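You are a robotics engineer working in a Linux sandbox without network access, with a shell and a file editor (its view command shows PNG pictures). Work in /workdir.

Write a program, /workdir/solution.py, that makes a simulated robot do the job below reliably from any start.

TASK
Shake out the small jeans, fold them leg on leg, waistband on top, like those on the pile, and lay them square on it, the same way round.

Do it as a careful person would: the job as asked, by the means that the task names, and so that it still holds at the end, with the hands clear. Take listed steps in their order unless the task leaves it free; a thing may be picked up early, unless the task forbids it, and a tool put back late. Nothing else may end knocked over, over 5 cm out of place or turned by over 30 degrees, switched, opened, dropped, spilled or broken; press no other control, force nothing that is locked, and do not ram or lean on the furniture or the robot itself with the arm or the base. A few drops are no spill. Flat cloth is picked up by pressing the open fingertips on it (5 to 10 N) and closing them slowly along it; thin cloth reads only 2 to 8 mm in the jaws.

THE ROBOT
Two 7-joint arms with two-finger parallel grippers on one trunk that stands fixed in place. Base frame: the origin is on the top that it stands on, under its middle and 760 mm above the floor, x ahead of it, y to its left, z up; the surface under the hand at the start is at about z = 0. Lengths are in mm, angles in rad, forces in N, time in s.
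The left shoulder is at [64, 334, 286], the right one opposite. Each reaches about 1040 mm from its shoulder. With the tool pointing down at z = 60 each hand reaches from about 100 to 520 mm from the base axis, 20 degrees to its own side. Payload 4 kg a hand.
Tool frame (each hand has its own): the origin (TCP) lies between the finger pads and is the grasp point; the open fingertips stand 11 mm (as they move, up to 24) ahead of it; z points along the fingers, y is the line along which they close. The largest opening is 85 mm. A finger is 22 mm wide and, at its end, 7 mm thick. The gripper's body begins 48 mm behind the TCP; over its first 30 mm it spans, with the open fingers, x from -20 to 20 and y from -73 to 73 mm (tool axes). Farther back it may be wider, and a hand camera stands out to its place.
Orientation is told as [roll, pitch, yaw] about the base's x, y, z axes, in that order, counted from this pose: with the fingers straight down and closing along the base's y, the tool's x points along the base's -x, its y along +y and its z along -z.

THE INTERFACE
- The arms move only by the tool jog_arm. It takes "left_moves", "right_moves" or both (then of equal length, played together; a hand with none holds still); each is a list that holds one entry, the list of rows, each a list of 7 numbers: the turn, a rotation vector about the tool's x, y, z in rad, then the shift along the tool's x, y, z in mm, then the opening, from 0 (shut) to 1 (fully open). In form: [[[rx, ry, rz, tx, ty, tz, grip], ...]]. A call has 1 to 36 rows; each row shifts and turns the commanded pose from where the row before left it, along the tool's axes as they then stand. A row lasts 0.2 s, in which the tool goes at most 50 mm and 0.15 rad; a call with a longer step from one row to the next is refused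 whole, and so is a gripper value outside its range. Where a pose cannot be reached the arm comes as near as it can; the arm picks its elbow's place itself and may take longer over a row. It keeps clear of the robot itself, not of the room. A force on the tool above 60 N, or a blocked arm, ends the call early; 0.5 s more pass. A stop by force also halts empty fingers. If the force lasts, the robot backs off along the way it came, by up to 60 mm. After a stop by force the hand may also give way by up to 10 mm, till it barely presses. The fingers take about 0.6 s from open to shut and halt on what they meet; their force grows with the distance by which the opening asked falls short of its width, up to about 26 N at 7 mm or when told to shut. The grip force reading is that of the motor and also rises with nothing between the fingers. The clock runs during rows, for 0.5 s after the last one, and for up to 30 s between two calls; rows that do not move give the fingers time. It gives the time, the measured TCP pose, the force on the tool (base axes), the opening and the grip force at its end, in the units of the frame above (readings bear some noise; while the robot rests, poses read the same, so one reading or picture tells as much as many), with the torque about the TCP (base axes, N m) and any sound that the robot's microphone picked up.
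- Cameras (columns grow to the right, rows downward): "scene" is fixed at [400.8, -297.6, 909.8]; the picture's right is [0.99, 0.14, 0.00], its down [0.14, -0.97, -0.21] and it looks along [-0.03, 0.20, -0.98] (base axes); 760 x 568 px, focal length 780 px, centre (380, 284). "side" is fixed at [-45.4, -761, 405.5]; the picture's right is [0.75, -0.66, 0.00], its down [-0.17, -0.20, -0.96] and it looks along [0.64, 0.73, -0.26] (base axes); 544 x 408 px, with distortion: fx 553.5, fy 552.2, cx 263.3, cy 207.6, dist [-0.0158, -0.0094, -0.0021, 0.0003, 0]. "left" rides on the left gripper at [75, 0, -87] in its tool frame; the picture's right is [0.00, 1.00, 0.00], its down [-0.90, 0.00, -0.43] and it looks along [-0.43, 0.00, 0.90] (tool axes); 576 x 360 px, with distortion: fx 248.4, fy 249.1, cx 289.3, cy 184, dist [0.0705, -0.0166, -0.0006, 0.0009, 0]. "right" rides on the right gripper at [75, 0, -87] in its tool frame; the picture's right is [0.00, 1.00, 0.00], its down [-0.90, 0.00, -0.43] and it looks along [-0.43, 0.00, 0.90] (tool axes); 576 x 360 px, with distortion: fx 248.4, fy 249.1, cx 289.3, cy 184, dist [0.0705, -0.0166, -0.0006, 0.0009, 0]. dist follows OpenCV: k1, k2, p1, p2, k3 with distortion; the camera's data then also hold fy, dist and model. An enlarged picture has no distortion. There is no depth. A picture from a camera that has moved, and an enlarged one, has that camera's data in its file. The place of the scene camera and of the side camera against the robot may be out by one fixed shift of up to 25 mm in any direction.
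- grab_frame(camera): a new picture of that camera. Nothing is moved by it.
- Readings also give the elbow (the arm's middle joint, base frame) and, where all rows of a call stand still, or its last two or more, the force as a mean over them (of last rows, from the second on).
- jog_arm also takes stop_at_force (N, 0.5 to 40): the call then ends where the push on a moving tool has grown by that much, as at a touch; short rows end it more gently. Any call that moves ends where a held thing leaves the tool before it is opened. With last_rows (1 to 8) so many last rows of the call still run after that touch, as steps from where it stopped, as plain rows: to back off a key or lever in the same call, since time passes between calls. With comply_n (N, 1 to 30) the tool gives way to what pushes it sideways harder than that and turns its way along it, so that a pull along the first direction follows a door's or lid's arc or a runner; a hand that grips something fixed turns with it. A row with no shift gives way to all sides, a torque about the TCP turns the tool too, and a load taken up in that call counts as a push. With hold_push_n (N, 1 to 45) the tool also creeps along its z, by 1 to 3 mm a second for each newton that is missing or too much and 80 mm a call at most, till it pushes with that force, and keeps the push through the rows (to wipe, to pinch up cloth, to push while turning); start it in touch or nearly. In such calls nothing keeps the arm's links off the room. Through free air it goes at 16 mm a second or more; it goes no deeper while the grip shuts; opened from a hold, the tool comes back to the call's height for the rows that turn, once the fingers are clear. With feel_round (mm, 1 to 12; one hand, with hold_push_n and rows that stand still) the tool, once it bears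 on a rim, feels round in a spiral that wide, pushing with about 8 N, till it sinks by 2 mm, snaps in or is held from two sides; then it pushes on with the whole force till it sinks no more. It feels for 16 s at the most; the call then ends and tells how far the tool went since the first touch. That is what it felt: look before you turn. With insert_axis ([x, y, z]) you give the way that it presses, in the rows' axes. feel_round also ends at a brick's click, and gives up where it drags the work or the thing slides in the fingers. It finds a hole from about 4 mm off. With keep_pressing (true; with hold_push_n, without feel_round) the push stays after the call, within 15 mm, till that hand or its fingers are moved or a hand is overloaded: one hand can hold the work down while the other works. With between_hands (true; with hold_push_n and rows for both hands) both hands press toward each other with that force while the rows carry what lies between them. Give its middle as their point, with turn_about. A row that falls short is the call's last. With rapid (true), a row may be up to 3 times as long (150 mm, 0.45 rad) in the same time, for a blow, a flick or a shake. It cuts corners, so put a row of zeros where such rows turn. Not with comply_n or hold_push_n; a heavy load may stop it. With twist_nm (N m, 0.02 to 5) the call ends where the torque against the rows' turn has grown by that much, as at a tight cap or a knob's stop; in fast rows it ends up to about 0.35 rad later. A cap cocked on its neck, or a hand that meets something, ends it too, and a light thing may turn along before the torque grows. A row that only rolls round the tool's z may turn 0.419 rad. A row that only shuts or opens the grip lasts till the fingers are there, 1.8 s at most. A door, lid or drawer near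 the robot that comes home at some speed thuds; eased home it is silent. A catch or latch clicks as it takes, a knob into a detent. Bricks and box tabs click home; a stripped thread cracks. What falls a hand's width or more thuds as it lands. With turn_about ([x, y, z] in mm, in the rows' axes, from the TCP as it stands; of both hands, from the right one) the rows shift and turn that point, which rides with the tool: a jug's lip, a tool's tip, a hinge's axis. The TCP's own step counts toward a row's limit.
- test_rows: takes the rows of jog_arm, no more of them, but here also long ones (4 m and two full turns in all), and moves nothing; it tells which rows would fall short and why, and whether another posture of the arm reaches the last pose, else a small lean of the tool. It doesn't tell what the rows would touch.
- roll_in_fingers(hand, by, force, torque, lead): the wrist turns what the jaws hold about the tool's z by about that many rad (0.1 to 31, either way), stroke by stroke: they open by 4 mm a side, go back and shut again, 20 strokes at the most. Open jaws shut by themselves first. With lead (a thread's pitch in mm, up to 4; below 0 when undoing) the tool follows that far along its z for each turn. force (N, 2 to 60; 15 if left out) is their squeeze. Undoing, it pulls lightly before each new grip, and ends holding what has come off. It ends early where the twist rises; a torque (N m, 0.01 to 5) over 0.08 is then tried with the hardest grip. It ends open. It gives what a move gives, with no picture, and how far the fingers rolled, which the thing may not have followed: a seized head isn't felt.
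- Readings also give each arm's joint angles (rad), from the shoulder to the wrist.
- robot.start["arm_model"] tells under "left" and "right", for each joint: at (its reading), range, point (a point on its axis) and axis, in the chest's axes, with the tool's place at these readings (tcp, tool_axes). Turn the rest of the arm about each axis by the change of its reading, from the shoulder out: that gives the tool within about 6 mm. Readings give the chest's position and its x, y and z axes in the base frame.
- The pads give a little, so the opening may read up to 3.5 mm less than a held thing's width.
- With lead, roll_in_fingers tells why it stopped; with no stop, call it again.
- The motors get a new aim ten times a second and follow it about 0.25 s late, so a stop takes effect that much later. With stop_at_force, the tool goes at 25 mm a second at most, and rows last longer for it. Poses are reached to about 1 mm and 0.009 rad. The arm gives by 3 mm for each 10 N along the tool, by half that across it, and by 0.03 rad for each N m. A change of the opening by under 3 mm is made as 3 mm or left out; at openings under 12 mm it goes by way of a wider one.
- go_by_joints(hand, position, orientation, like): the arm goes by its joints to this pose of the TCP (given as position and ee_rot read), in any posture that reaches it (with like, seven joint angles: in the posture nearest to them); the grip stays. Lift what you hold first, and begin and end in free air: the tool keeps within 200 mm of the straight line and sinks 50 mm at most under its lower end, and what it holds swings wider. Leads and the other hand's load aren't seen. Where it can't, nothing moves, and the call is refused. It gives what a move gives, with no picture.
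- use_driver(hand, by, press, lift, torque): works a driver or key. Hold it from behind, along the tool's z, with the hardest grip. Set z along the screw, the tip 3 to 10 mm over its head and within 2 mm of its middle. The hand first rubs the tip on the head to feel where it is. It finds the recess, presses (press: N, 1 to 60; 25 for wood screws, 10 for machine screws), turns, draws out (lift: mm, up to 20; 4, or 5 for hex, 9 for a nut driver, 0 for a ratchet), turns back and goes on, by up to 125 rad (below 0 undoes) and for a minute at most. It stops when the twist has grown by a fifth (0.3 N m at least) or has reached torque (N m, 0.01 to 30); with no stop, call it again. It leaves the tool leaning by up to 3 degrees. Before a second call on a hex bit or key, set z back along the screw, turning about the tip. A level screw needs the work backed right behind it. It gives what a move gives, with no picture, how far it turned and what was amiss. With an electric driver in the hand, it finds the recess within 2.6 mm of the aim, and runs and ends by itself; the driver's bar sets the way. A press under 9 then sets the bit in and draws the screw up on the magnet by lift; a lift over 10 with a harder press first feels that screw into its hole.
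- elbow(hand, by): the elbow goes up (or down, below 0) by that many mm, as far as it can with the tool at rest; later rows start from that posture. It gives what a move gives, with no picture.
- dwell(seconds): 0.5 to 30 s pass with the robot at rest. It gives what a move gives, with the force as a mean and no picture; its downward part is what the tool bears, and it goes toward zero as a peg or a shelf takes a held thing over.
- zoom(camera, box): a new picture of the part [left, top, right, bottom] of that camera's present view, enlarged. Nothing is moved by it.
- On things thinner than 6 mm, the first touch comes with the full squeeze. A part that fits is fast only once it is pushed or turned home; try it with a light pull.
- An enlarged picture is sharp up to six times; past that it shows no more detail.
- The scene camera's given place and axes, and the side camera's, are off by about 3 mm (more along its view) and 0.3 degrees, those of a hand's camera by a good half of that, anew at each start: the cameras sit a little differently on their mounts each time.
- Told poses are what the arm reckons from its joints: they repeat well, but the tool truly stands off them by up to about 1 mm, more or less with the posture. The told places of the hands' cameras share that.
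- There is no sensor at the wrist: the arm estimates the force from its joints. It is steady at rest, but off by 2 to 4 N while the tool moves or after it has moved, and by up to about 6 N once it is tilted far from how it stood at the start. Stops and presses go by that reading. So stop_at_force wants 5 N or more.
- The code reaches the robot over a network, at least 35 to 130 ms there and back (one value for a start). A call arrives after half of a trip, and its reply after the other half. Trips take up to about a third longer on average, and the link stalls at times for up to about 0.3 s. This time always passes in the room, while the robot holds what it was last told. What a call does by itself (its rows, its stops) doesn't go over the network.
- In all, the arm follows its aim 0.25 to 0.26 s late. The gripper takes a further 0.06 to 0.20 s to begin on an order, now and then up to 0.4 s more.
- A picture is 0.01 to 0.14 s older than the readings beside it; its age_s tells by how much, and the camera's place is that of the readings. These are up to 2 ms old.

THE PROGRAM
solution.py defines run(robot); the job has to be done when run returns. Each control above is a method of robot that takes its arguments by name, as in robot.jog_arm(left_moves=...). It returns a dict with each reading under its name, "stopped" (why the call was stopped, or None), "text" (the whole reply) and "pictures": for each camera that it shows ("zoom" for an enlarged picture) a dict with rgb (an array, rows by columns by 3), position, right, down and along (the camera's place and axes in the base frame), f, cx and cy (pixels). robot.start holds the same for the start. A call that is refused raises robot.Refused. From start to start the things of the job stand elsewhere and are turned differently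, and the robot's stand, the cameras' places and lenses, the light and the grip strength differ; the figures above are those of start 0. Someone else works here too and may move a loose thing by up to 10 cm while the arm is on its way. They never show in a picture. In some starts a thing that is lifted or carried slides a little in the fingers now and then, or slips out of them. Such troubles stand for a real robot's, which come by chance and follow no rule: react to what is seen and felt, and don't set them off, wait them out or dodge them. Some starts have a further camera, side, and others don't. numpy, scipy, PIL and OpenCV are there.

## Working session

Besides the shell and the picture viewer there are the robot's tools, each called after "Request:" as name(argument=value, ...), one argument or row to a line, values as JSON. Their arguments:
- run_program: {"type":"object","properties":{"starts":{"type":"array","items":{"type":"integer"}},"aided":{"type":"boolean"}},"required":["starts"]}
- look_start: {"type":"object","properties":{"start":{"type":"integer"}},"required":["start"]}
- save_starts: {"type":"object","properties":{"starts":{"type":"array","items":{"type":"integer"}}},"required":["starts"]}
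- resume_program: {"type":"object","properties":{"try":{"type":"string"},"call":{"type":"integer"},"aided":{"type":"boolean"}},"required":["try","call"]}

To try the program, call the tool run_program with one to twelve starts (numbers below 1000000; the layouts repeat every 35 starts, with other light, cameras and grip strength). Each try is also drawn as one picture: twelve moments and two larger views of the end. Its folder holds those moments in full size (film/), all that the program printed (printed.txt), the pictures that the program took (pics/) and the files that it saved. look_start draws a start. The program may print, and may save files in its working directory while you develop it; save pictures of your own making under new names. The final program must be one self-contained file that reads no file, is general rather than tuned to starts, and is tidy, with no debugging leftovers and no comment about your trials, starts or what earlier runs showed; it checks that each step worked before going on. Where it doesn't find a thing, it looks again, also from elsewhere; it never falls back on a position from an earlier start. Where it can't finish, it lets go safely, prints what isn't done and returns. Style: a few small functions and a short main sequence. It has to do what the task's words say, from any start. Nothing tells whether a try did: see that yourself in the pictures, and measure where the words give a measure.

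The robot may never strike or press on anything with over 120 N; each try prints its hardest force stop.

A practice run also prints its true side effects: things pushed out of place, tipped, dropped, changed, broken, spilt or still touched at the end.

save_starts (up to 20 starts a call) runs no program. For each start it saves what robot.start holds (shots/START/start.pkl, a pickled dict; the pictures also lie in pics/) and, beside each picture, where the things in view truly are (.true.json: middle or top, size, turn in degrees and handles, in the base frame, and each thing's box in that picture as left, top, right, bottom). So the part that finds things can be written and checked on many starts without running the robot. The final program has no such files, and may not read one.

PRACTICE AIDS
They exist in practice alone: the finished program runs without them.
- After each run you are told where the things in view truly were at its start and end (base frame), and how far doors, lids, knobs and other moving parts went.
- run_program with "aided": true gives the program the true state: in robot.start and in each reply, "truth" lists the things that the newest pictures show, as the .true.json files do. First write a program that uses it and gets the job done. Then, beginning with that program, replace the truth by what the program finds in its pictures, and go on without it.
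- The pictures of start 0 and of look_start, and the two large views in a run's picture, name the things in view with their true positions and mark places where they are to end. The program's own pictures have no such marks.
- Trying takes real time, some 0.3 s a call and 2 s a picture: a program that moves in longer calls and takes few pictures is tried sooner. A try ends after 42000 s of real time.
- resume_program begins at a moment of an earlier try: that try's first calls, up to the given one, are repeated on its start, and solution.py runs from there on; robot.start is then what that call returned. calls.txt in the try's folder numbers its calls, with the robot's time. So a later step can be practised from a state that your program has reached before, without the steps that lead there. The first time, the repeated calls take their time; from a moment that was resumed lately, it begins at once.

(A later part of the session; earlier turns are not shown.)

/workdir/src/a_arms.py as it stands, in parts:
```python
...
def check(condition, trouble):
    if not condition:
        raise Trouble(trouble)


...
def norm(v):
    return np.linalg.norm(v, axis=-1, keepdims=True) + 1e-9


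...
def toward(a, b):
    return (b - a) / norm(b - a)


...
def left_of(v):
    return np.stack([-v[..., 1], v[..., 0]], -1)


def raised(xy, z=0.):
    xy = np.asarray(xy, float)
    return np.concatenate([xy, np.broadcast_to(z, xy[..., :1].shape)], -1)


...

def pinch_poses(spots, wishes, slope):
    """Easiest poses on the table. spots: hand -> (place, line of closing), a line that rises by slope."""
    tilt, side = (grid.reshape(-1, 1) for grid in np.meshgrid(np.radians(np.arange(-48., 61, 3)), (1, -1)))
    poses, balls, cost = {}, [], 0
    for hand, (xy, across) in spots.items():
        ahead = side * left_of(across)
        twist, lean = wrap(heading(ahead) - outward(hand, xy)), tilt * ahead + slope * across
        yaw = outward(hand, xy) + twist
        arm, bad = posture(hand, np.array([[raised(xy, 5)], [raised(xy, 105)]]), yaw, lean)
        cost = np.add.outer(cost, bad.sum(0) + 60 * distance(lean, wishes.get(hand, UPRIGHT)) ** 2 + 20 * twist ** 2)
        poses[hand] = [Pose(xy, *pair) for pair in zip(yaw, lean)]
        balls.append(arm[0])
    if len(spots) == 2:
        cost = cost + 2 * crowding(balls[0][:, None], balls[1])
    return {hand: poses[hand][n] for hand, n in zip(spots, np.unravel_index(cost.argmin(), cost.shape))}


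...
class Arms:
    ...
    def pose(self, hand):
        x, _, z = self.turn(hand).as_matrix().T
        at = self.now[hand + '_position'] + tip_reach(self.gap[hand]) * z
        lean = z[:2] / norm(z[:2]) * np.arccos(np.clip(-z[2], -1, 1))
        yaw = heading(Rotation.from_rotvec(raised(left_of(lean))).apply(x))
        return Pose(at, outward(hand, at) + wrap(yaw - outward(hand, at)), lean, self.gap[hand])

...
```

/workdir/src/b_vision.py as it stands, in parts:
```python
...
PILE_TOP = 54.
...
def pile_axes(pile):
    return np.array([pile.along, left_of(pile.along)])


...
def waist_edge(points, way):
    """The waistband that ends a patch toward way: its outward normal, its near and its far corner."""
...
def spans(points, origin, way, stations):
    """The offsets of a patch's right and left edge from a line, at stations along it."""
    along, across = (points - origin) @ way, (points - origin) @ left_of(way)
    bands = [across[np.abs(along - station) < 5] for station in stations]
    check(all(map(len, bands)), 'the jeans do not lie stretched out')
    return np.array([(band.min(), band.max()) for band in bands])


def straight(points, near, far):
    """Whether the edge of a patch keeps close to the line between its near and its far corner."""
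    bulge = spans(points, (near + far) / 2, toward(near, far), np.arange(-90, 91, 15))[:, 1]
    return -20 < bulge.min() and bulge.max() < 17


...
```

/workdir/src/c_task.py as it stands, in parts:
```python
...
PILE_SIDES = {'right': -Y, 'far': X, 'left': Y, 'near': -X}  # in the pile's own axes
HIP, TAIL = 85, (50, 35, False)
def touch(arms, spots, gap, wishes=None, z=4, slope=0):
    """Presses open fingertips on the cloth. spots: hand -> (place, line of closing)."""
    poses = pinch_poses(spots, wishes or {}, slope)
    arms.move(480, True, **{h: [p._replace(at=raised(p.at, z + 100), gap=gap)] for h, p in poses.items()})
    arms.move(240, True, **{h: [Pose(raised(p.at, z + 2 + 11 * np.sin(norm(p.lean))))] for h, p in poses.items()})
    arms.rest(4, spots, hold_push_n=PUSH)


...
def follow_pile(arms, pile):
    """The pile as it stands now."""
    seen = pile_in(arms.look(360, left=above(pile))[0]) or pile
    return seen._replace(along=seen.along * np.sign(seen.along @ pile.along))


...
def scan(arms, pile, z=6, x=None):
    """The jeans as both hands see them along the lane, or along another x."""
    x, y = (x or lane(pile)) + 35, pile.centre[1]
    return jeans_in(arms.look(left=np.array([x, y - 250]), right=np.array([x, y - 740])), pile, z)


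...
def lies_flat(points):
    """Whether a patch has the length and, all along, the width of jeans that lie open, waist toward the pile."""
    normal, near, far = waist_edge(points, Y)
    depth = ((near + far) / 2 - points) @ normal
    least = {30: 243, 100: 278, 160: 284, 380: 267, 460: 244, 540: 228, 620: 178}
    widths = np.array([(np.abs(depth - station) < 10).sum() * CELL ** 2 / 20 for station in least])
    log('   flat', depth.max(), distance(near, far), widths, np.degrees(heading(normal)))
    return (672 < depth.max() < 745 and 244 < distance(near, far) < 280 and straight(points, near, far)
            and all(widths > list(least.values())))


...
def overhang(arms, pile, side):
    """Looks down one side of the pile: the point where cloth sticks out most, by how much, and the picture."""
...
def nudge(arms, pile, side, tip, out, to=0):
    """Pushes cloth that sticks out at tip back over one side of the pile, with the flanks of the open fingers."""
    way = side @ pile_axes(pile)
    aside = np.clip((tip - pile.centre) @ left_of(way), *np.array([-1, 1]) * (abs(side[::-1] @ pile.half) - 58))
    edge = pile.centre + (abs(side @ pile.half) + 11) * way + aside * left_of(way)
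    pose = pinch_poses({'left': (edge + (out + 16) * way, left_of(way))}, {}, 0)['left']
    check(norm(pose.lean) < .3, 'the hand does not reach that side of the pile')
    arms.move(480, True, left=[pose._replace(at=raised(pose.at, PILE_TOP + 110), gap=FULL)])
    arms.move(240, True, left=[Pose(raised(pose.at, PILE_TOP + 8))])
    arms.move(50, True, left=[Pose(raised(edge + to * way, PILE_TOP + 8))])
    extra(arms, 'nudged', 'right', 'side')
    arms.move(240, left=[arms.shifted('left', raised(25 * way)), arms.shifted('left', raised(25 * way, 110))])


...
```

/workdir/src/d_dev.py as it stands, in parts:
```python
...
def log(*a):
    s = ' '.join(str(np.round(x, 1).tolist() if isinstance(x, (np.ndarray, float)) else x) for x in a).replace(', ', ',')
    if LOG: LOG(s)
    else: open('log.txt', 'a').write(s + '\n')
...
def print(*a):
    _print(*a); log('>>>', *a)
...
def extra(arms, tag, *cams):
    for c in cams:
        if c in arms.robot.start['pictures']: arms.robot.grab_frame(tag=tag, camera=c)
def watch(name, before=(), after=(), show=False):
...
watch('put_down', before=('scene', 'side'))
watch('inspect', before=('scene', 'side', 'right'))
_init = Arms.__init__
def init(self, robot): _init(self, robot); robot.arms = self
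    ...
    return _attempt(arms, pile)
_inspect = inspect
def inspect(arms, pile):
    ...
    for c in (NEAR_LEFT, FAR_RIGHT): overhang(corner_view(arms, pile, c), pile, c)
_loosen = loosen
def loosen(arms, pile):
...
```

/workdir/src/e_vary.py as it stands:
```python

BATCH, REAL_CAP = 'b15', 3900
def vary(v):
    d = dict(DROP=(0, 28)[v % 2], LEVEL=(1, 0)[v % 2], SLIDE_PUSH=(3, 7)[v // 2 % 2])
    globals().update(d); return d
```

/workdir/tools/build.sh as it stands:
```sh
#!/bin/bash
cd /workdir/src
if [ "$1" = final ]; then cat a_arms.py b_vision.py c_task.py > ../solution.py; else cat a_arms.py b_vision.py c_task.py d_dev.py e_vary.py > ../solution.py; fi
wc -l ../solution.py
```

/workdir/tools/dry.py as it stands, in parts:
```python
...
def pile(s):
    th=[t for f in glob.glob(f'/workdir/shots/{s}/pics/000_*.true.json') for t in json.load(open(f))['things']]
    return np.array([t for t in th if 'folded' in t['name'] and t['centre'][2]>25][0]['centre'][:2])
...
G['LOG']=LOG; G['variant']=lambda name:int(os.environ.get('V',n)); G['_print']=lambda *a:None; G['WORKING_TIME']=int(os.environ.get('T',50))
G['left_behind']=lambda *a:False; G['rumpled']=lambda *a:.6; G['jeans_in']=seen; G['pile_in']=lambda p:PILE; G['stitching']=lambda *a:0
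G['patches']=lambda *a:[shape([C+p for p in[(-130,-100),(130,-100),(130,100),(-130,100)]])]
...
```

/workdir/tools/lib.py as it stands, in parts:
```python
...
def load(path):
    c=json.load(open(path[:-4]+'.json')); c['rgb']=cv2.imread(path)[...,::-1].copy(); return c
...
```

```bash
cd /workdir; python3 - <<'E'
p='src/b_vision.py'; s=open(p).read()
s=s.replace("return -20 < bulge.min() and bulge.max() < 17","return np.abs(bulge).max() < 22")
open(p,'w').write(s)
p='src/d_dev.py'; s=open(p).read()
s=s.replace("watch('inspect', before=('scene', 'side', 'right'))\n","")
i=s.index('_inspect = inspect'); j=s.index('_loosen = loosen')
s=s[:i]+'''_tidy = tidy
def tidy(arms, pile):
    overhang(arms, pile, PILE_SIDES['right'])
    try: _tidy(arms, pile); print('TIDY OK')
    except Trouble as t: print('TIDY', t)
    extra(arms, 'final', 'scene', 'side', 'right')
    side = PILE_SIDES[NUDGE]; tip, out, _ = overhang(arms, pile, side)
    try:
        if out < 40: nudge(arms, pile, side, pile.centre + (40, 0) @ pile_axes(pile), out, -25)
    except Trouble as t: print('NUDGE', t)
    for side in PILE_SIDES.values(): overhang(arms, pile, side)
    if time.time() - arms.robot.t0 < 9500:
        _loosen(arms, pile); scan(arms, pile); log('pile now', follow_pile(arms, pile))
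    raise TimeUp
'''+s[j:]
open(p,'w').write(s)
open('src/e_vary.py','w').write('''
BATCH, REAL_CAP = 'b16', 3900
def vary(v):
    d = dict(TAIL=((50, 35, False), (44, 12, True))[v % 2], HIP=(85, 125)[v // 2 % 2], NUDGE=('right', 'far', 'left')[v % 3])
    globals().update(d); return d
''')
E
sed -i "s/G\['rumpled'\]=lambda \*a:.6/G['rumpled']=lambda *a:.3/" tools/dry.py
cat >> /tmp/s30.py <<'E'
for nm,c,im,pts in pickle.load(open('/tmp/flats.pkl','rb')):
    n,near,far=waist_edge(pts,Y)
    if nm in('142.0','141.0'): print(nm,spans(pts,(near+far)/2,toward(near,far),np.arange(-90,91,15))[:,1].round(), [(np.abs(((near+far)/2-pts)@n-s)<10).sum()/5 for s in (30,100,160,380,460,540,620)])
E
python3 /tmp/s30.py | tail -9; tools/build.sh; (V=0 python3 tools/dry.py 3 v > /tmp/d3.txt & V=1 python3 tools/dry.py 2 > /tmp/d2.txt; wait); cut -c1-200 /tmp/d3.txt | grep -v "swing s0\|^   =" | tail -120; cat /tmp/d2.txt
```

```text
149.0 False BAD 303 12 25
149.1 False BAD 305 11 19
156.0 True  254 9 17
162.0 False BAD 264 21 39
168.0 False BAD 266 13 43
174.0 True  257 9 19
[('140.0', True), ('141.0', True), ('141.1', True), ('142.0', False), ('143.0', True), ('144.0', True), ('153.0', True), ('161.0', True), ('167.0', True), ('172.0', False), ('175.0', False), ('177.0', False), ('178.0', False), ('178.1', False), ('179.0', False), ('180.0', False), ('183.0', False), ('185.0', False), ('187.0', True), ('200.0', False), ('200.1', False), ('145.0', False), ('145.1', False), ('149.0', False), ('149.1', False), ('151.0', True), ('156.0', True), ('158.0', True), ('162.0', False), ('165.0', True), ('169.0', False), ('174.0', False)]
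141.0 [ 1.  1.  2.  2.  2.  3.  2.  3.  1.  2.  3. -0. -1.] [np.float64(271.6), np.float64(323.2), np.float64(349.8), np.float64(281.2), np.float64(254.0), np.float64(244.8), np.float64(226.0)]
142.0 [-6. -4. -4. -4. -2.  0. -2.  0.  2.  0.  0. -2. -2.] [np.float64(266.8), np.float64(304.2), np.float64(324.4), np.float64(251.0), np.float64(229.4), np.float64(222.2), np.float64(191.2)]
1089 ../solution.py
==== 3 [275. 414.]
variant 0 {'TAIL': (50,35,False),'HIP': 85,'NUDGE': 'right'}
#16 [25.4/0] open_waist.pinch.touch.move s0 l:[394,330,450] w85.1 L[10,0] Y0 r:[508,-256,116] w60.0 L[0,0] Y7 
#17 [26.5/0] open_waist.pinch.touch.move s0 l:[394,330,450] w85.1 L[10,0] Y0 r:[508,-256,10] w60.0 L[0,0] Y7 
#18 [27.9/0] open_waist.pinch.touch.rest s0 l:[394,330,450] w85.1 L[10,0] Y0 r:[508,-256,10] w60.0 L[0,0] Y7 
#19 [30.6/0] open_waist.pinch s0 l:[394,330,450] w85.1 L[10,0] Y0 r:[508,-256,15] w7 L[0,0] Y7 
#20 [31.4/0] open_waist.move s0 l:[394,330,450] w85.1 L[10,0] Y0 r:[508,-256,50] w7 L[0,0] Y7 
#21 [34.9/1] open_waist.move s1 l:[394,400,450] w85.0 L[10,0] Y-0 r:[410,60,1065] w7 L[73,82] Y48 
#22 [36.0/1] open_waist.rest s0 l:[394,400,450] w85.0 L[10,0] Y-0 r:[410,60,1065] w7 L[73,82] Y48 
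#23 [41.2/1] open_waist.move s7 l:[424,-120,450] w85.0 L[15,-5] Y0 r:[410,-420,855] w7 L[61,-43] Y0 
#25 [42.5/1] open_waist.pinch.touch.move s1 l:[430,-185,114] w50.0 L[0,0] Y0 r:[410,-420,855] w7 L[61,-43] Y0 
#26 [43.7/1] open_waist.pinch.touch.move s1 l:[430,-185,6] w50.0 L[0,0] Y0 r:[410,-420,855] w7 L[61,-43] Y0 
#27 [45.0/1] open_waist.pinch.touch.rest s0 l:[430,-185,6] w50.0 L[0,0] Y0 r:[410,-420,855] w7 L[61,-43] Y0 
#28 [47.6/1] open_waist.pinch s0 l:[430,-185,9] w7 L[0,0] Y0 r:[410,-420,855] w7 L[61,-43] Y0 
#29 [48.3/1] open_waist.move s1 l:[430,-185,46] w7 L[0,0] Y0 r:[410,-420,855] w7 L[61,-43] Y0 
#30 [49.7/2] open_waist.move s0 l:[430,-125,216] w7 L[0,0] Y0 r:[540,-230,770] w7 L[67,-24] Y0 
#31 [52.4/2] open_waist.shake_and_lay.move s0 l:[530,309,735] w7 L[36,-67] Y26 r:[270,309,735] w7 L[20,61] Y-0 
#32 [56.2/2] open_waist.shake_and_lay.shake s0 l:[530,309,735] w7 L[36,-67] Y26 r:[270,309,735] w7 L[20,61] Y-0 
#33 [57.7/2] open_waist.shake_and_lay.through.move s0 l:[530,254,550] w7 L[37,-73] Y26 r:[270,254,550] w7 L[13,62] Y0 
#34 [58.9/2] open_waist.shake_and_lay.rest s0 l:[530,254,550] w7 L[37,-73] Y26 r:[270,254,550] w7 L[13,62] Y0 
#35 [60.4/2] open_waist.shake_and_lay.through.move s0 l:[530,254,665] w7 L[38,-74] Y26 r:[270,254,665] w7 L[11,62] Y-0 
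#37 [63.6/2] open_waist.shake_and_lay.through.move s0 l:[530,-126,313] w7 L[15,-32] Y4 r:[270,-126,312] w7 L[-11,25] Y0 
#38 [66.1/3] open_waist.shake_and_lay.through.move s1 l:[530,-401,12] w7 L[16,-26] Y0 r:[270,-401,12] w7 L[-8,10] Y-0 
#39 [66.1/3] open_waist.shake_and_lay.raise_elbow s0 l:[530,-401,12] w7 L[16,-26] Y0 r:[270,-401,12] w7 L[-8,10] Y-0 
#40 [66.9/3] open_waist.release s0 l:[531,-402,10] w50.0 L[16,-26] Y0 r:[270,-401,9] w50.0 L[-8,10] Y0 
#41 [68.0/3] open_waist.release.lift_clear.move s0 l:[533,-406,114] w85.0 L[17,-28] Y0 r:[269,-399,112] w85.0 L[-8,10] Y0 
#46 [76.2/3] shake_out.pinch.touch.move s0 l:[494,245,114] w50.0 L[0,0] Y0 r:[306,245,114] w50.0 L[0,0] Y-0 
#47 [77.4/3] shake_out.pinch.touch.move s0 l:[494,245,6] w50.0 L[0,0] Y0 r:[306,245,6] w50.0 L[0,0] Y-0 
#48 [78.7/3] shake_out.pinch.touch.rest s0 l:[494,245,6] w50.0 L[0,0] Y0 r:[306,245,6] w50.0 L[0,0] Y-0 
#49 [81.2/3] shake_out.pinch s0 l:[494,245,9] w7 L[0,0] Y0 r:[306,245,9] w7 L[0,0] Y-0 
#50 [82.0/3] shake_out.move s0 l:[494,245,46] w7 L[0,0] Y0 r:[306,245,46] w7 L[0,0] Y-0 
#51 [84.8/4] shake_out.shake_and_lay.move s1 l:[492,309,755] w7 L[41,-66] Y26 r:[308,309,755] w7 L[6,71] Y0 
#52 [88.5/4] shake_out.shake_and_lay.shake s0 l:[492,309,755] w7 L[41,-66] Y26 r:[308,309,755] w7 L[6,71] Y0 
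#53 [90.0/4] shake_out.shake_and_lay.through.move s0 l:[492,279,570] w7 L[40,-72] Y26 r:[308,279,570] w7 L[4,68] Y0 
#54 [91.2/4] shake_out.shake_and_lay.rest s0 l:[492,279,570] w7 L[40,-72] Y26 r:[308,279,570] w7 L[4,68] Y0 
#55 [92.8/4] shake_out.shake_and_lay.through.move s0 l:[492,279,685] w7 L[40,-74] Y26 r:[308,279,685] w7 L[3,67] Y0 
#57 [95.9/4] shake_out.shake_and_lay.through.move s0 l:[492,-111,322] w7 L[15,-32] Y4 r:[308,-111,323] w7 L[-11,26] Y0 
#58 [98.5/4] shake_out.shake_and_lay.through.move s1 l:[492,-396,12] w7 L[10,-25] Y0 r:[308,-396,12] w7 L[-3,12] Y-0 
#59 [99.2/4] shake_out.release s0 l:[492,-397,9] w50.0 L[10,-25] Y0 r:[308,-395,9] w50.0 L[-3,12] Y0 
#60 [100.4/5] shake_out.release.lift_clear.move s0 l:[494,-400,113] w85.0 L[11,-27] Y0 r:[308,-394,112] w85.0 L[-2,12] Y0 
#65 [108.5/5] shake_out.lay_by_hems.pinch.touch.move s0 l:[506,256,115] w44.0 L[0,0] Y-2 r:[294,256,115] w44.0 L[0,0] Y2 
#66 [109.7/5] shake_out.lay_by_hems.pinch.touch.move s0 l:[506,256,6] w44.0 L[0,0] Y-2 r:[294,256,6] w44.0 L[0,0] Y2 
#67 [111.0/5] shake_out.lay_by_hems.pinch.touch.rest s0 l:[506,256,6] w44.0 L[0,0] Y-2 r:[294,256,6] w44.0 L[0,0] Y2 
#68 [113.4/5] shake_out.lay_by_hems.pinch s0 l:[505,236,8] w7 L[0,0] Y-2 r:[295,236,8] w7 L[0,0] Y2 
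#69 [114.1/5] shake_out.lay_by_hems.move s0 l:[505,236,46] w7 L[0,0] Y-2 r:[295,236,46] w7 L[0,0] Y2 
#70 [117.1/5] shake_out.lay_by_hems.shake_and_lay.move s1 l:[505,309,785] w7 L[40,-67] Y26 r:[295,309,785] w7 L[7,74] Y0 
#71 [120.8/6] shake_out.lay_by_hems.shake_and_lay.shake s0 l:[505,309,785] w7 L[40,-67] Y26 r:[295,309,785] w7 L[7,74] Y0 
#72 [122.4/6] shake_out.lay_by_hems.shake_and_lay.through.move s0 l:[505,289,600] w7 L[40,-73] Y26 r:[295,289,600] w7 L[4,70] Y0 
#73 [123.5/6] shake_out.lay_by_hems.shake_and_lay.rest s0 l:[505,289,600] w7 L[40,-73] Y26 r:[295,289,600] w7 L[4,70] Y-0 
#74 [125.1/6] shake_out.lay_by_hems.shake_and_lay.through.move s0 l:[505,289,715] w7 L[40,-74] Y26 r:[295,289,715] w7 L[4,69] Y0 
#76 [128.4/6] shake_out.lay_by_hems.shake_and_lay.through.move s0 l:[505,-116,338] w7 L[14,-29] Y4 r:[295,-116,337] w7 L[-12,23] Y0 
#77 [131.2/6] shake_out.lay_by_hems.shake_and_lay.through.move s1 l:[505,-416,12] w7 L[15,-27] Y0 r:[295,-416,12] w7 L[-6,7] Y0 
#80 [131.9/6] shake_out.lay_by_hems.stroke_out s0 l:[505,-416,12] w14.0 L[15,-27] Y0 r:[295,-416,12] w14.0 L[-6,7] Y0 
#81 [133.2/6] shake_out.lay_by_hems.stroke_out.move s0 l:[505,-459,23] w40.0 L[19,-33] Y0 r:[295,-459,14] w40.0 L[-6,7] Y0 
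#82 [134.4/7] shake_out.lay_by_hems.stroke_out.lift_clear.move s0 l:[509,-464,125] w85.0 L[20,-35] Y0 r:[294,-457,114] w85.0 L[-6,7] Y0 
   flat 708.0 264.0 [276.2,306.0,317.8,290.4,271.6,251.6,232.0] 90.0
   flat 708.0 264.0 [276.2,306.0,317.8,290.4,271.6,251.6,232.0] 90.0
#89 [142.2/7] fold_legs.pinch.touch.move s0 l:[551,183,115] w44.0 L[0,0] Y-90 r:[555,-415,115] w44.0 L[0,0] Y-90 
#90 [143.3/7] fold_legs.pinch.touch.move s0 l:[551,183,6] w44.0 L[0,0] Y-90 r:[555,-415,6] w44.0 L[0,0] Y-90 
#91 [144.7/7] fold_legs.pinch.touch.rest s0 l:[551,183,6] w44.0 L[0,0] Y-90 r:[555,-415,6] w44.0 L[0,0] Y-90 
#92 [147.0/7] fold_legs.pinch s0 l:[532,183,8] w7 L[0,0] Y-90 r:[536,-415,8] w7 L[0,0] Y-90 
#93 [147.8/7] fold_legs.move s0 l:[532,183,46] w7 L[0,0] Y-90 r:[536,-415,46] w7 L[0,0] Y-90 
#94 [150.5/7] fold_legs.move s0 l:[256,183,18] w7 L[-7,5] Y-90 r:[260,-415,18] w7 L[-10,4] Y-90 
#97 [151.2/7] fold_legs.stroke_out s0 l:[256,183,18] w14.0 L[-7,5] Y-90 r:[260,-415,18] w14.0 L[-10,4] Y-90 
#98 [152.6/7] fold_legs.stroke_out.move s0 l:[215,183,19] w40.0 L[-8,6] Y-90 r:[219,-415,21] w40.0 L[-14,6] Y-90 
#99 [153.8/7] fold_legs.stroke_out.lift_clear.move s0 l:[213,184,120] w85.0 L[-8,6] Y-90 r:[217,-414,122] w85.0 L[-14,6] Y-90 
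   strip 180.7 711.9 [[-71.8,-86.6,-98.8,-101.4,-98.3,-92.8,-87.3,-81.8,-76.4,-70.9,-65.3],[66.5,70.0,73.5,77.0,78.2,75.7,73.2,70.6,68.1,65.5,63.0]]
#106 [164.1/7] lift_strip.pinch.touch.move s0 l:[332,218,110] w80.0 L[-9,1] Y-3 r:[297,-409,110] w80.0 L[-33,2] Y-3 
#107 [165.2/7] lift_strip.pinch.touch.move s0 l:[332,218,12] w80.0 L[-9,1] Y-3 r:[296,-409,16] w80.0 L[-33,2] Y-3 
#108 [166.6/7] lift_strip.pinch.touch.rest s0 l:[332,218,12] w80.0 L[-9,1] Y-3 r:[296,-409,16] w80.0 L[-33,2] Y-3 
#109 [169.9/7] lift_strip.pinch s0 l:[332,181,22] w7 L[-9,1] Y-3 r:[304,-372,25] w7 L[-33,2] Y-3 
#110 [171.7/7] lift_strip.move s0 l:[321,32,212] w7 L[-9,1] Y-3 r:[306,-222,216] w7 L[-33,2] Y-3 
#112 [175.6/8] stack.move s0 l:[403,412,314] w7 L[-4,5] Y-90 r:[170,412,318] w7 L[-21,38] Y-90 
#113 [177.2/8] stack s0 l:[403,414,314] w7 L[-4,5] Y-90 r:[170,408,318] w7 L[-21,38] Y-90 
#115 [178.9/8] stack.move s1 l:[472,414,202] w7 L[-4,5] Y-90 r:[170,408,216] w7 L[-27,36] Y-90 
#116 [180.9/8] stack.move s0 l:[472,414,202] w7 L[-4,5] Y-90 r:[284,412,80] w7 L[-27,36] Y-90 
#119 [181.6/8] stack.stroke_out s0 l:[472,414,202] w7 L[-4,5] Y-90 r:[284,412,80] w14.0 L[-27,36] Y-90 
#120 [183.8/8] stack.stroke_out.move s0 l:[472,414,202] w7 L[-4,5] Y-90 r:[375,413,90] w40.0 L[-26,40] Y-90 
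#121 [185.1/8] stack.stroke_out.lift_clear.move s5 l:[472,414,202] w7 L[-4,5] Y-90 r:[373,422,198] w85.0 L[-18,70] Y-90 
#122 [187.5/9] stack.move s2 l:[472,414,202] w7 L[-4,5] Y-90 r:[279,124,450] w85.0 L[0,30] Y0 
#124 [190.2/9] stack.move s0 l:[239,404,92] w7 L[-10,4] Y-90 r:[279,124,450] w85.0 L[0,30] Y0 
#128 [191.0/9] stack.stroke_out s0 l:[239,404,92] w14.0 L[-10,4] Y-90 r:[279,124,450] w85.0 L[0,30] Y0 
#129 [193.1/9] stack.stroke_out.move s1 l:[136,404,94] w60.0 L[-27,-6] Y-90 r:[279,124,450] w85.0 L[0,30] Y0 
#130 [194.1/9] stack.stroke_out.lift_clear.move s0 l:[135,403,201] w85.0 L[-27,-6] Y-90 r:[279,124,450] w85.0 L[0,30] Y0 
   overhang [-0.0,-1.0] 0.0
#133 [198.8/9] tidy.tidy.iron.touch.move s0 l:[287,410,185] w8.0 L[-10,-6] Y90 r:[279,124,450] w85.0 L[0,30] Y0 
#134 [199.8/9] tidy.tidy.iron.touch.move s0 l:[285,409,76] w8.0 L[-10,-6] Y90 r:[279,124,450] w85.0 L[0,30] Y0 
#135 [201.1/9] tidy.tidy.iron.touch.rest s0 l:[285,409,76] w8.0 L[-10,-6] Y90 r:[279,124,450] w85.0 L[0,30] Y0 
#136 [203.3/9] tidy.tidy.iron s0 l:[245,408,70] w85.0 L[-10,-6] Y90 r:[279,124,450] w85.0 L[0,30] Y0 
#137 [204.2/9] tidy.tidy.iron.lift_clear.move s0 l:[247,409,193] w85.0 L[-10,-6] Y90 r:[279,124,450] w85.0 L[0,30] Y0 
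   overhang [-0.0,-1.0] 0.0
   overhang [1.0,0.0] -3.0
   overhang [0.0,1.0] 0.0
   overhang [-1.0,-0.0] -1.0
>>> TIDY OK
   overhang [-0.0,-1.0] 0.0
>>> NUDGE the hand does not reach that side of the pile
   overhang [-0.0,-1.0] 0.0
   overhang [1.0,0.0] -3.0
   overhang [0.0,1.0] 0.0
   overhang [-1.0,-0.0] -1.0
#164 [238.6/9] tidy.loosen.pinch.touch.move s0 l:[424,23,120] w35.0 L[0,0] Y6 r:[394,-427,450] w85.0 L[10,0] Y-0 
#165 [239.7/9] tidy.loosen.pinch.touch.move s0 l:[424,23,10] w35.0 L[0,0] Y6 r:[394,-427,450] w85.0 L[10,0] Y-0 
#166 [241.1/9] tidy.loosen.pinch.touch.rest s0 l:[424,23,10] w35.0 L[0,0] Y6 r:[394,-427,450] w85.0 L[10,0] Y-0 
#167 [243.0/9] tidy.loosen.pinch s0 l:[424,23,11] w7 L[0,0] Y6 r:[394,-427,450] w85.0 L[10,0] Y-0 
#168 [246.8/10] tidy.loosen.move s1 l:[430,264,850] w7 L[59,-32] Y0 r:[394,-326,450] w85.0 L[10,0] Y0 
#171 [252.1/10] tidy.loosen.put_down.move s1 l:[430,-306,50] w7 L[6,-5] Y0 r:[394,-581,450] w85.0 L[10,0] Y0 
#172 [253.1/10] tidy.loosen.put_down s0 l:[431,-307,37] w85.0 L[6,-5] Y0 r:[394,-581,450] w85.0 L[10,0] Y0 
#173 [254.2/10] tidy.loosen.put_down.move s0 l:[430,-306,180] w85.0 L[8,-9] Y0 r:[394,-581,450] w85.0 L[10,0] Y0 
pile now Pile(centre=([275.,414.]),along=([1.,0.]),half=([132.,100.]))
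>>> time up
[] 269 10
   elbow left wall gap 291.0 at 197.0
   elbow right wall gap 333.0 at 36.0 wardrobe 191.0 at 31.0
==== 2 [425. 464.]
>>> TIDY OK
>>> time up
[] 277 10
   elbow left wall gap 234.0 at 251.0
   elbow right wall gap 183.0 at 36.0 wardrobe 105.0 at 106.0
```

```bash
cd /workdir; python3 - <<'E'
def edit(p,*pairs):
    s=open(p).read()
    for a,b in pairs:
        assert s.count(a)==1,a; s=s.replace(a,b)
    open(p,'w').write(s)
edit('src/a_arms.py',('def pinch_poses(spots, wishes, slope):\n    """Easiest poses on the table.','def pinch_poses(spots, z, wishes, slope=0):\n    """Easiest poses at height z.'),
 ('[[raised(xy, 5)], [raised(xy, 105)]]','[[raised(xy, z)], [raised(xy, z + 100)]]'))
edit('src/c_task.py',('pinch_poses(spots, wishes or {}, slope)','pinch_poses(spots, z, wishes or {}, slope)'),
 ("pinch_poses({'left': (edge + (out + 16) * way, left_of(way))}, {}, 0)['left']\n    check(norm(pose.lean) < .3,","pinch_poses({'left': (edge + (out + 16) * way, left_of(way))}, PILE_TOP, {'left': -.1 * way})['left']\n    check(norm(pose.lean) < .45,"),
 ("(np.abs(depth - station) < 10)","(np.abs(depth - station - .5) < 10)"))
E
python3 /tmp/s30.py | tail -3 | head -1; tools/build.sh; run(){ V=$2 python3 tools/dry.py $1 v | grep "====\|>>>\|nudge\|s[1-9][0-9] l\|elbow \|^\[" | cut -c1-150; }; (run 3 0 > /tmp/a; run 7 1 >> /tmp/a; run 30 2 >> /tmp/a;  run 23 0 >> /tmp/a; run 9 2 >> /tmp/a ) & (run 21 1 > /tmp/b; run 22 2 >> /tmp/b; run 11 3 >> /tmp/b; run 12 3 >> /tmp/b; run 18 4 >> /tmp/b); wait; cat /tmp/a /tmp/b
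```

```text
[('140.0', True), ('141.0', True), ('141.1', True), ('142.0', True), ('143.0', True), ('144.0', True), ('153.0', True), ('161.0', True), ('167.0', True), ('172.0', False), ('175.0', False), ('177.0', False), ('178.0', False), ('178.1', False), ('179.0', False), ('180.0', False), ('183.0', False), ('185.0', False), ('187.0', True), ('200.0', False), ('200.1', False), ('145.0', False), ('145.1', False), ('149.0', False), ('149.1', False), ('151.0', True), ('156.0', True), ('158.0', True), ('162.0', False), ('165.0', True), ('169.0', False), ('174.0', False)]
1089 ../solution.py
==== 3 [275. 414.]
#39 [66.1/3] open_waist.shake_and_lay.raise_elbow s0 l:[530,-401,12] w7 L[16,-26] Y0 r:[270,-401,12] w7 L[-8,10] Y-0 
>>> TIDY OK
#151 [221.0/10] tidy.nudge.move s0 l:[315,287,164] w85.0 L[0,9] Y-90 r:[279,124,450] w85.0 L[1,30] Y-0 
#152 [222.1/10] tidy.nudge.move s0 l:[315,287,62] w85.0 L[0,9] Y-90 r:[279,124,450] w85.0 L[1,30] Y-0 
#153 [223.7/10] tidy.nudge.move s0 l:[315,328,62] w85.0 L[0,9] Y-90 r:[279,124,450] w85.0 L[1,30] Y-0 
#156 [224.8/10] tidy.nudge.move s0 l:[315,303,172] w85.0 L[0,9] Y-90 r:[279,124,450] w85.0 L[1,30] Y-0 
>>> time up
[] 278 12
   elbow left wall gap 291.0 at 197.0
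   elbow right wall gap 333.0 at 36.0 wardrobe 191.0 at 31.0
==== 7 [425. 164.]
#37 [62.8/3] open_waist.shake_and_lay.through.move s24 l:[530,-284,417] w7 L[20,-39] Y4 r:[270,-284,417] w7 L[-5,5] Y0 
#57 [94.7/5] shake_out.shake_and_lay.raise_elbow s0 l:[492,-272,409] w7 L[18,-38] Y4 r:[308,-272,409] w7 L[-2,28] Y0 
#59 [97.4/5] shake_out.shake_and_lay.raise_elbow s0 l:[492,-468,12] w7 L[15,-36] Y-0 r:[308,-468,12] w7 L[-1,8] Y0 
>>> TIDY OK
#159 [230.3/9] tidy.nudge.move s0 l:[583,164,164] w85.0 L[-6,0] Y-0 r:[429,-126,450] w85.0 L[14,20] Y0 
#160 [231.5/9] tidy.nudge.move s0 l:[583,164,62] w85.0 L[-6,0] Y-0 r:[429,-126,450] w85.0 L[14,20] Y0 
#161 [232.8/9] tidy.nudge.move s0 l:[543,164,62] w85.0 L[-6,0] Y-0 r:[429,-126,450] w85.0 L[14,20] Y0 
#164 [234.0/9] tidy.nudge.move s0 l:[568,164,172] w85.0 L[-6,0] Y-0 r:[429,-126,450] w85.0 L[14,20] Y0 
>>> time up
[] 287 11
   elbow left wall gap 241.0 at 36.0
   elbow right wall gap 174.0 at 60.0 wardrobe 142.0 at 95.0
==== 30 [475. 114.]
#37 [63.6/4] open_waist.shake_and_lay.through.move s39 l:[530,-310,426] w7 L[21,-42] Y4 r:[270,-310,426] w7 L[-5,3] Y0 
#56 [95.7/6] shake_out.shake_and_lay.through.move s12 l:[492,-297,434] w7 L[19,-38] Y4 r:[308,-297,434] w7 L[2,12] Y0 
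>>> TIDY OK
#157 [232.9/11] tidy.nudge.move s0 l:[515,241,164] w85.0 L[0,-6] Y-90 r:[479,-176,450] w85.0 L[16,16] Y0 
#158 [234.1/11] tidy.nudge.move s0 l:[515,241,62] w85.0 L[0,-6] Y-90 r:[479,-176,450] w85.0 L[16,16] Y0 
#159 [235.6/11] tidy.nudge.move s0 l:[515,200,62] w85.0 L[0,-6] Y-90 r:[479,-176,450] w85.0 L[16,16] Y0 
#162 [236.8/11] tidy.nudge.move s0 l:[515,225,172] w85.0 L[0,-6] Y-90 r:[479,-176,450] w85.0 L[16,16] Y0 
>>> time up
[(52.9, 'right', 0, 5)] 290 13
   elbow left wall gap 185.0 at 36.0
   elbow right wall gap 122.0 at 61.0 wardrobe 258.0 at 132.0
==== 23 [225. 164.]
#37 [63.2/3] open_waist.shake_and_lay.through.move s48 l:[480,-284,402] w7 L[20,-40] Y4 r:[220,-285,401] w7 L[-13,-2] Y0 
#56 [95.3/6] shake_out.shake_and_lay.through.move s23 l:[444,-272,409] w7 L[12,-42] Y4 r:[256,-272,409] w7 L[-8,6] Y0 
>>> TIDY OK
#157 [231.7/11] tidy.nudge.move s0 l:[265,37,164] w85.0 L[0,6] Y-90 r:[229,-126,450] w85.0 L[-10,22] Y0 
#158 [232.9/11] tidy.nudge.move s0 l:[265,37,62] w85.0 L[0,6] Y-90 r:[229,-126,450] w85.0 L[-10,22] Y0 
#159 [234.4/11] tidy.nudge.move s0 l:[265,78,62] w85.0 L[0,6] Y-90 r:[229,-126,450] w85.0 L[-10,22] Y0 
#162 [235.6/11] tidy.nudge.move s0 l:[265,53,172] w85.0 L[0,6] Y-90 r:[229,-126,450] w85.0 L[-10,22] Y0 
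>>> time up
[(84.5, 'right', 0, 3)] 288 13
   elbow left wall gap 395.0 at 117.0
   elbow right wall gap 362.0 at 60.0 wardrobe 375.0 at 132.0
==== 9 [325. 464.]
#39 [66.1/1] open_waist.shake_and_lay.raise_elbow s0 l:[530,-351,12] w7 L[12,-20] Y0 r:[270,-351,12] w7 L[-10,9] Y0 
>>> TIDY OK
#151 [221.2/3] tidy.nudge.move s0 l:[365,591,164] w85.0 L[0,-6] Y90 r:[329,174,450] w85.0 L[6,30] Y0 
#152 [222.3/3] tidy.nudge.move s0 l:[365,591,62] w85.0 L[0,-6] Y90 r:[329,174,450] w85.0 L[6,30] Y0 
#153 [223.9/3] tidy.nudge.move s0 l:[365,550,62] w85.0 L[0,-6] Y90 r:[329,174,450] w85.0 L[6,30] Y0 
#156 [225.0/3] tidy.nudge.move s0 l:[365,575,172] w85.0 L[0,-6] Y90 r:[329,174,450] w85.0 L[6,30] Y0 
>>> time up
[] 278 4
   elbow left wall gap 298.0 at 197.0
   elbow right wall gap 283.0 at 36.0 wardrobe 123.0 at 31.0
==== 21 [275. 314.]
>>> TIDY OK
#157 [229.1/10] tidy.nudge.move s0 l:[431,314,164] w85.0 L[-6,0] Y-0 r:[279,24,450] w85.0 L[2,26] Y-0 
#158 [230.3/10] tidy.nudge.move s0 l:[431,314,62] w85.0 L[-6,0] Y0 r:[279,24,450] w85.0 L[2,26] Y-0 
#159 [231.6/10] tidy.nudge.move s0 l:[393,314,62] w85.0 L[-6,0] Y-0 r:[279,24,450] w85.0 L[2,26] Y-0 
#162 [232.8/10] tidy.nudge.move s0 l:[418,314,172] w85.0 L[-6,0] Y0 r:[279,24,450] w85.0 L[2,26] Y-0 
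>>> time up
[] 286 11
   elbow left wall gap 342.0 at 206.0
   elbow right wall gap 328.0 at 56.0 wardrobe 257.0 at 133.0
==== 22 [275. 364.]
>>> TIDY OK
#150 [221.4/8] tidy.nudge.move s0 l:[315,491,164] w85.0 L[0,-6] Y90 r:[279,74,450] w85.0 L[2,24] Y0 
#151 [222.5/8] tidy.nudge.move s0 l:[315,491,62] w85.0 L[0,-6] Y90 r:[279,74,450] w85.0 L[2,24] Y0 
#152 [224.1/8] tidy.nudge.move s0 l:[315,450,62] w85.0 L[0,-6] Y90 r:[279,74,450] w85.0 L[2,24] Y0 
#155 [225.2/9] tidy.nudge.move s0 l:[315,475,172] w85.0 L[0,-6] Y90 r:[279,74,450] w85.0 L[2,24] Y0 
>>> time up
[] 278 11
   elbow left wall gap 305.0 at 197.0
   elbow right wall gap 335.0 at 36.0 wardrobe 243.0 at 31.0
==== 11 [475. 414.]
#39 [66.1/3] open_waist.shake_and_lay.raise_elbow s0 l:[530,-416,12] w7 L[17,-29] Y-0 r:[270,-416,12] w7 L[-7,10] Y0 
>>> TIDY OK
#151 [221.0/9] tidy.nudge.move s0 l:[515,287,164] w85.0 L[0,6] Y-90 r:[479,124,450] w85.0 L[17,27] Y0 
#152 [222.1/9] tidy.nudge.move s0 l:[515,287,62] w85.0 L[0,6] Y-90 r:[479,124,450] w85.0 L[17,27] Y0 
#153 [223.7/9] tidy.nudge.move s0 l:[515,328,62] w85.0 L[0,6] Y-90 r:[479,124,450] w85.0 L[17,27] Y0 
#156 [224.8/9] tidy.nudge.move s0 l:[515,303,172] w85.0 L[0,6] Y-90 r:[479,124,450] w85.0 L[17,27] Y0 
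>>> time up
[] 278 10
   elbow left wall gap 187.0 at 252.0
   elbow right wall gap 133.0 at 36.0 wardrobe 50.0 at 67.0
==== 12 [425.  64.]
>>> This attempt failed: there is no clear way for the arms
#39 [65.2/5] put_down.move s41 l:[505,-430,50] w7 L[17,-29] Y26 r:[295,-430,50] w7 L[-2,1] Y0 
>>> Not done: the jeans do not lie neatly folded on the pile.
[] 73 5
   elbow left wall gap 235.0 at 36.0
   elbow right wall gap 173.0 at 53.0 wardrobe 439.0 at 24.0
==== 18 [425. 464.]
#39 [66.3/3] open_waist.shake_and_lay.raise_elbow s0 l:[530,-351,12] w7 L[12,-20] Y0 r:[270,-351,12] w7 L[-10,9] Y0 
>>> TIDY OK
#151 [220.4/9] tidy.nudge.move s0 l:[583,464,164] w85.0 L[-6,0] Y0 r:[429,174,450] w85.0 L[16,31] Y0 
#152 [221.6/9] tidy.nudge.move s0 l:[583,464,62] w85.0 L[-6,0] Y0 r:[429,174,450] w85.0 L[16,31] Y0 
#153 [222.9/9] tidy.nudge.move s0 l:[543,464,62] w85.0 L[-6,0] Y0 r:[429,174,450] w85.0 L[16,31] Y0 
#156 [224.1/9] tidy.nudge.move s0 l:[568,464,172] w85.0 L[-6,0] Y0 r:[429,174,450] w85.0 L[16,31] Y0 
>>> time up
[] 277 11
   elbow left wall gap 234.0 at 251.0
   elbow right wall gap 183.0 at 36.0 wardrobe 105.0 at 107.0
```

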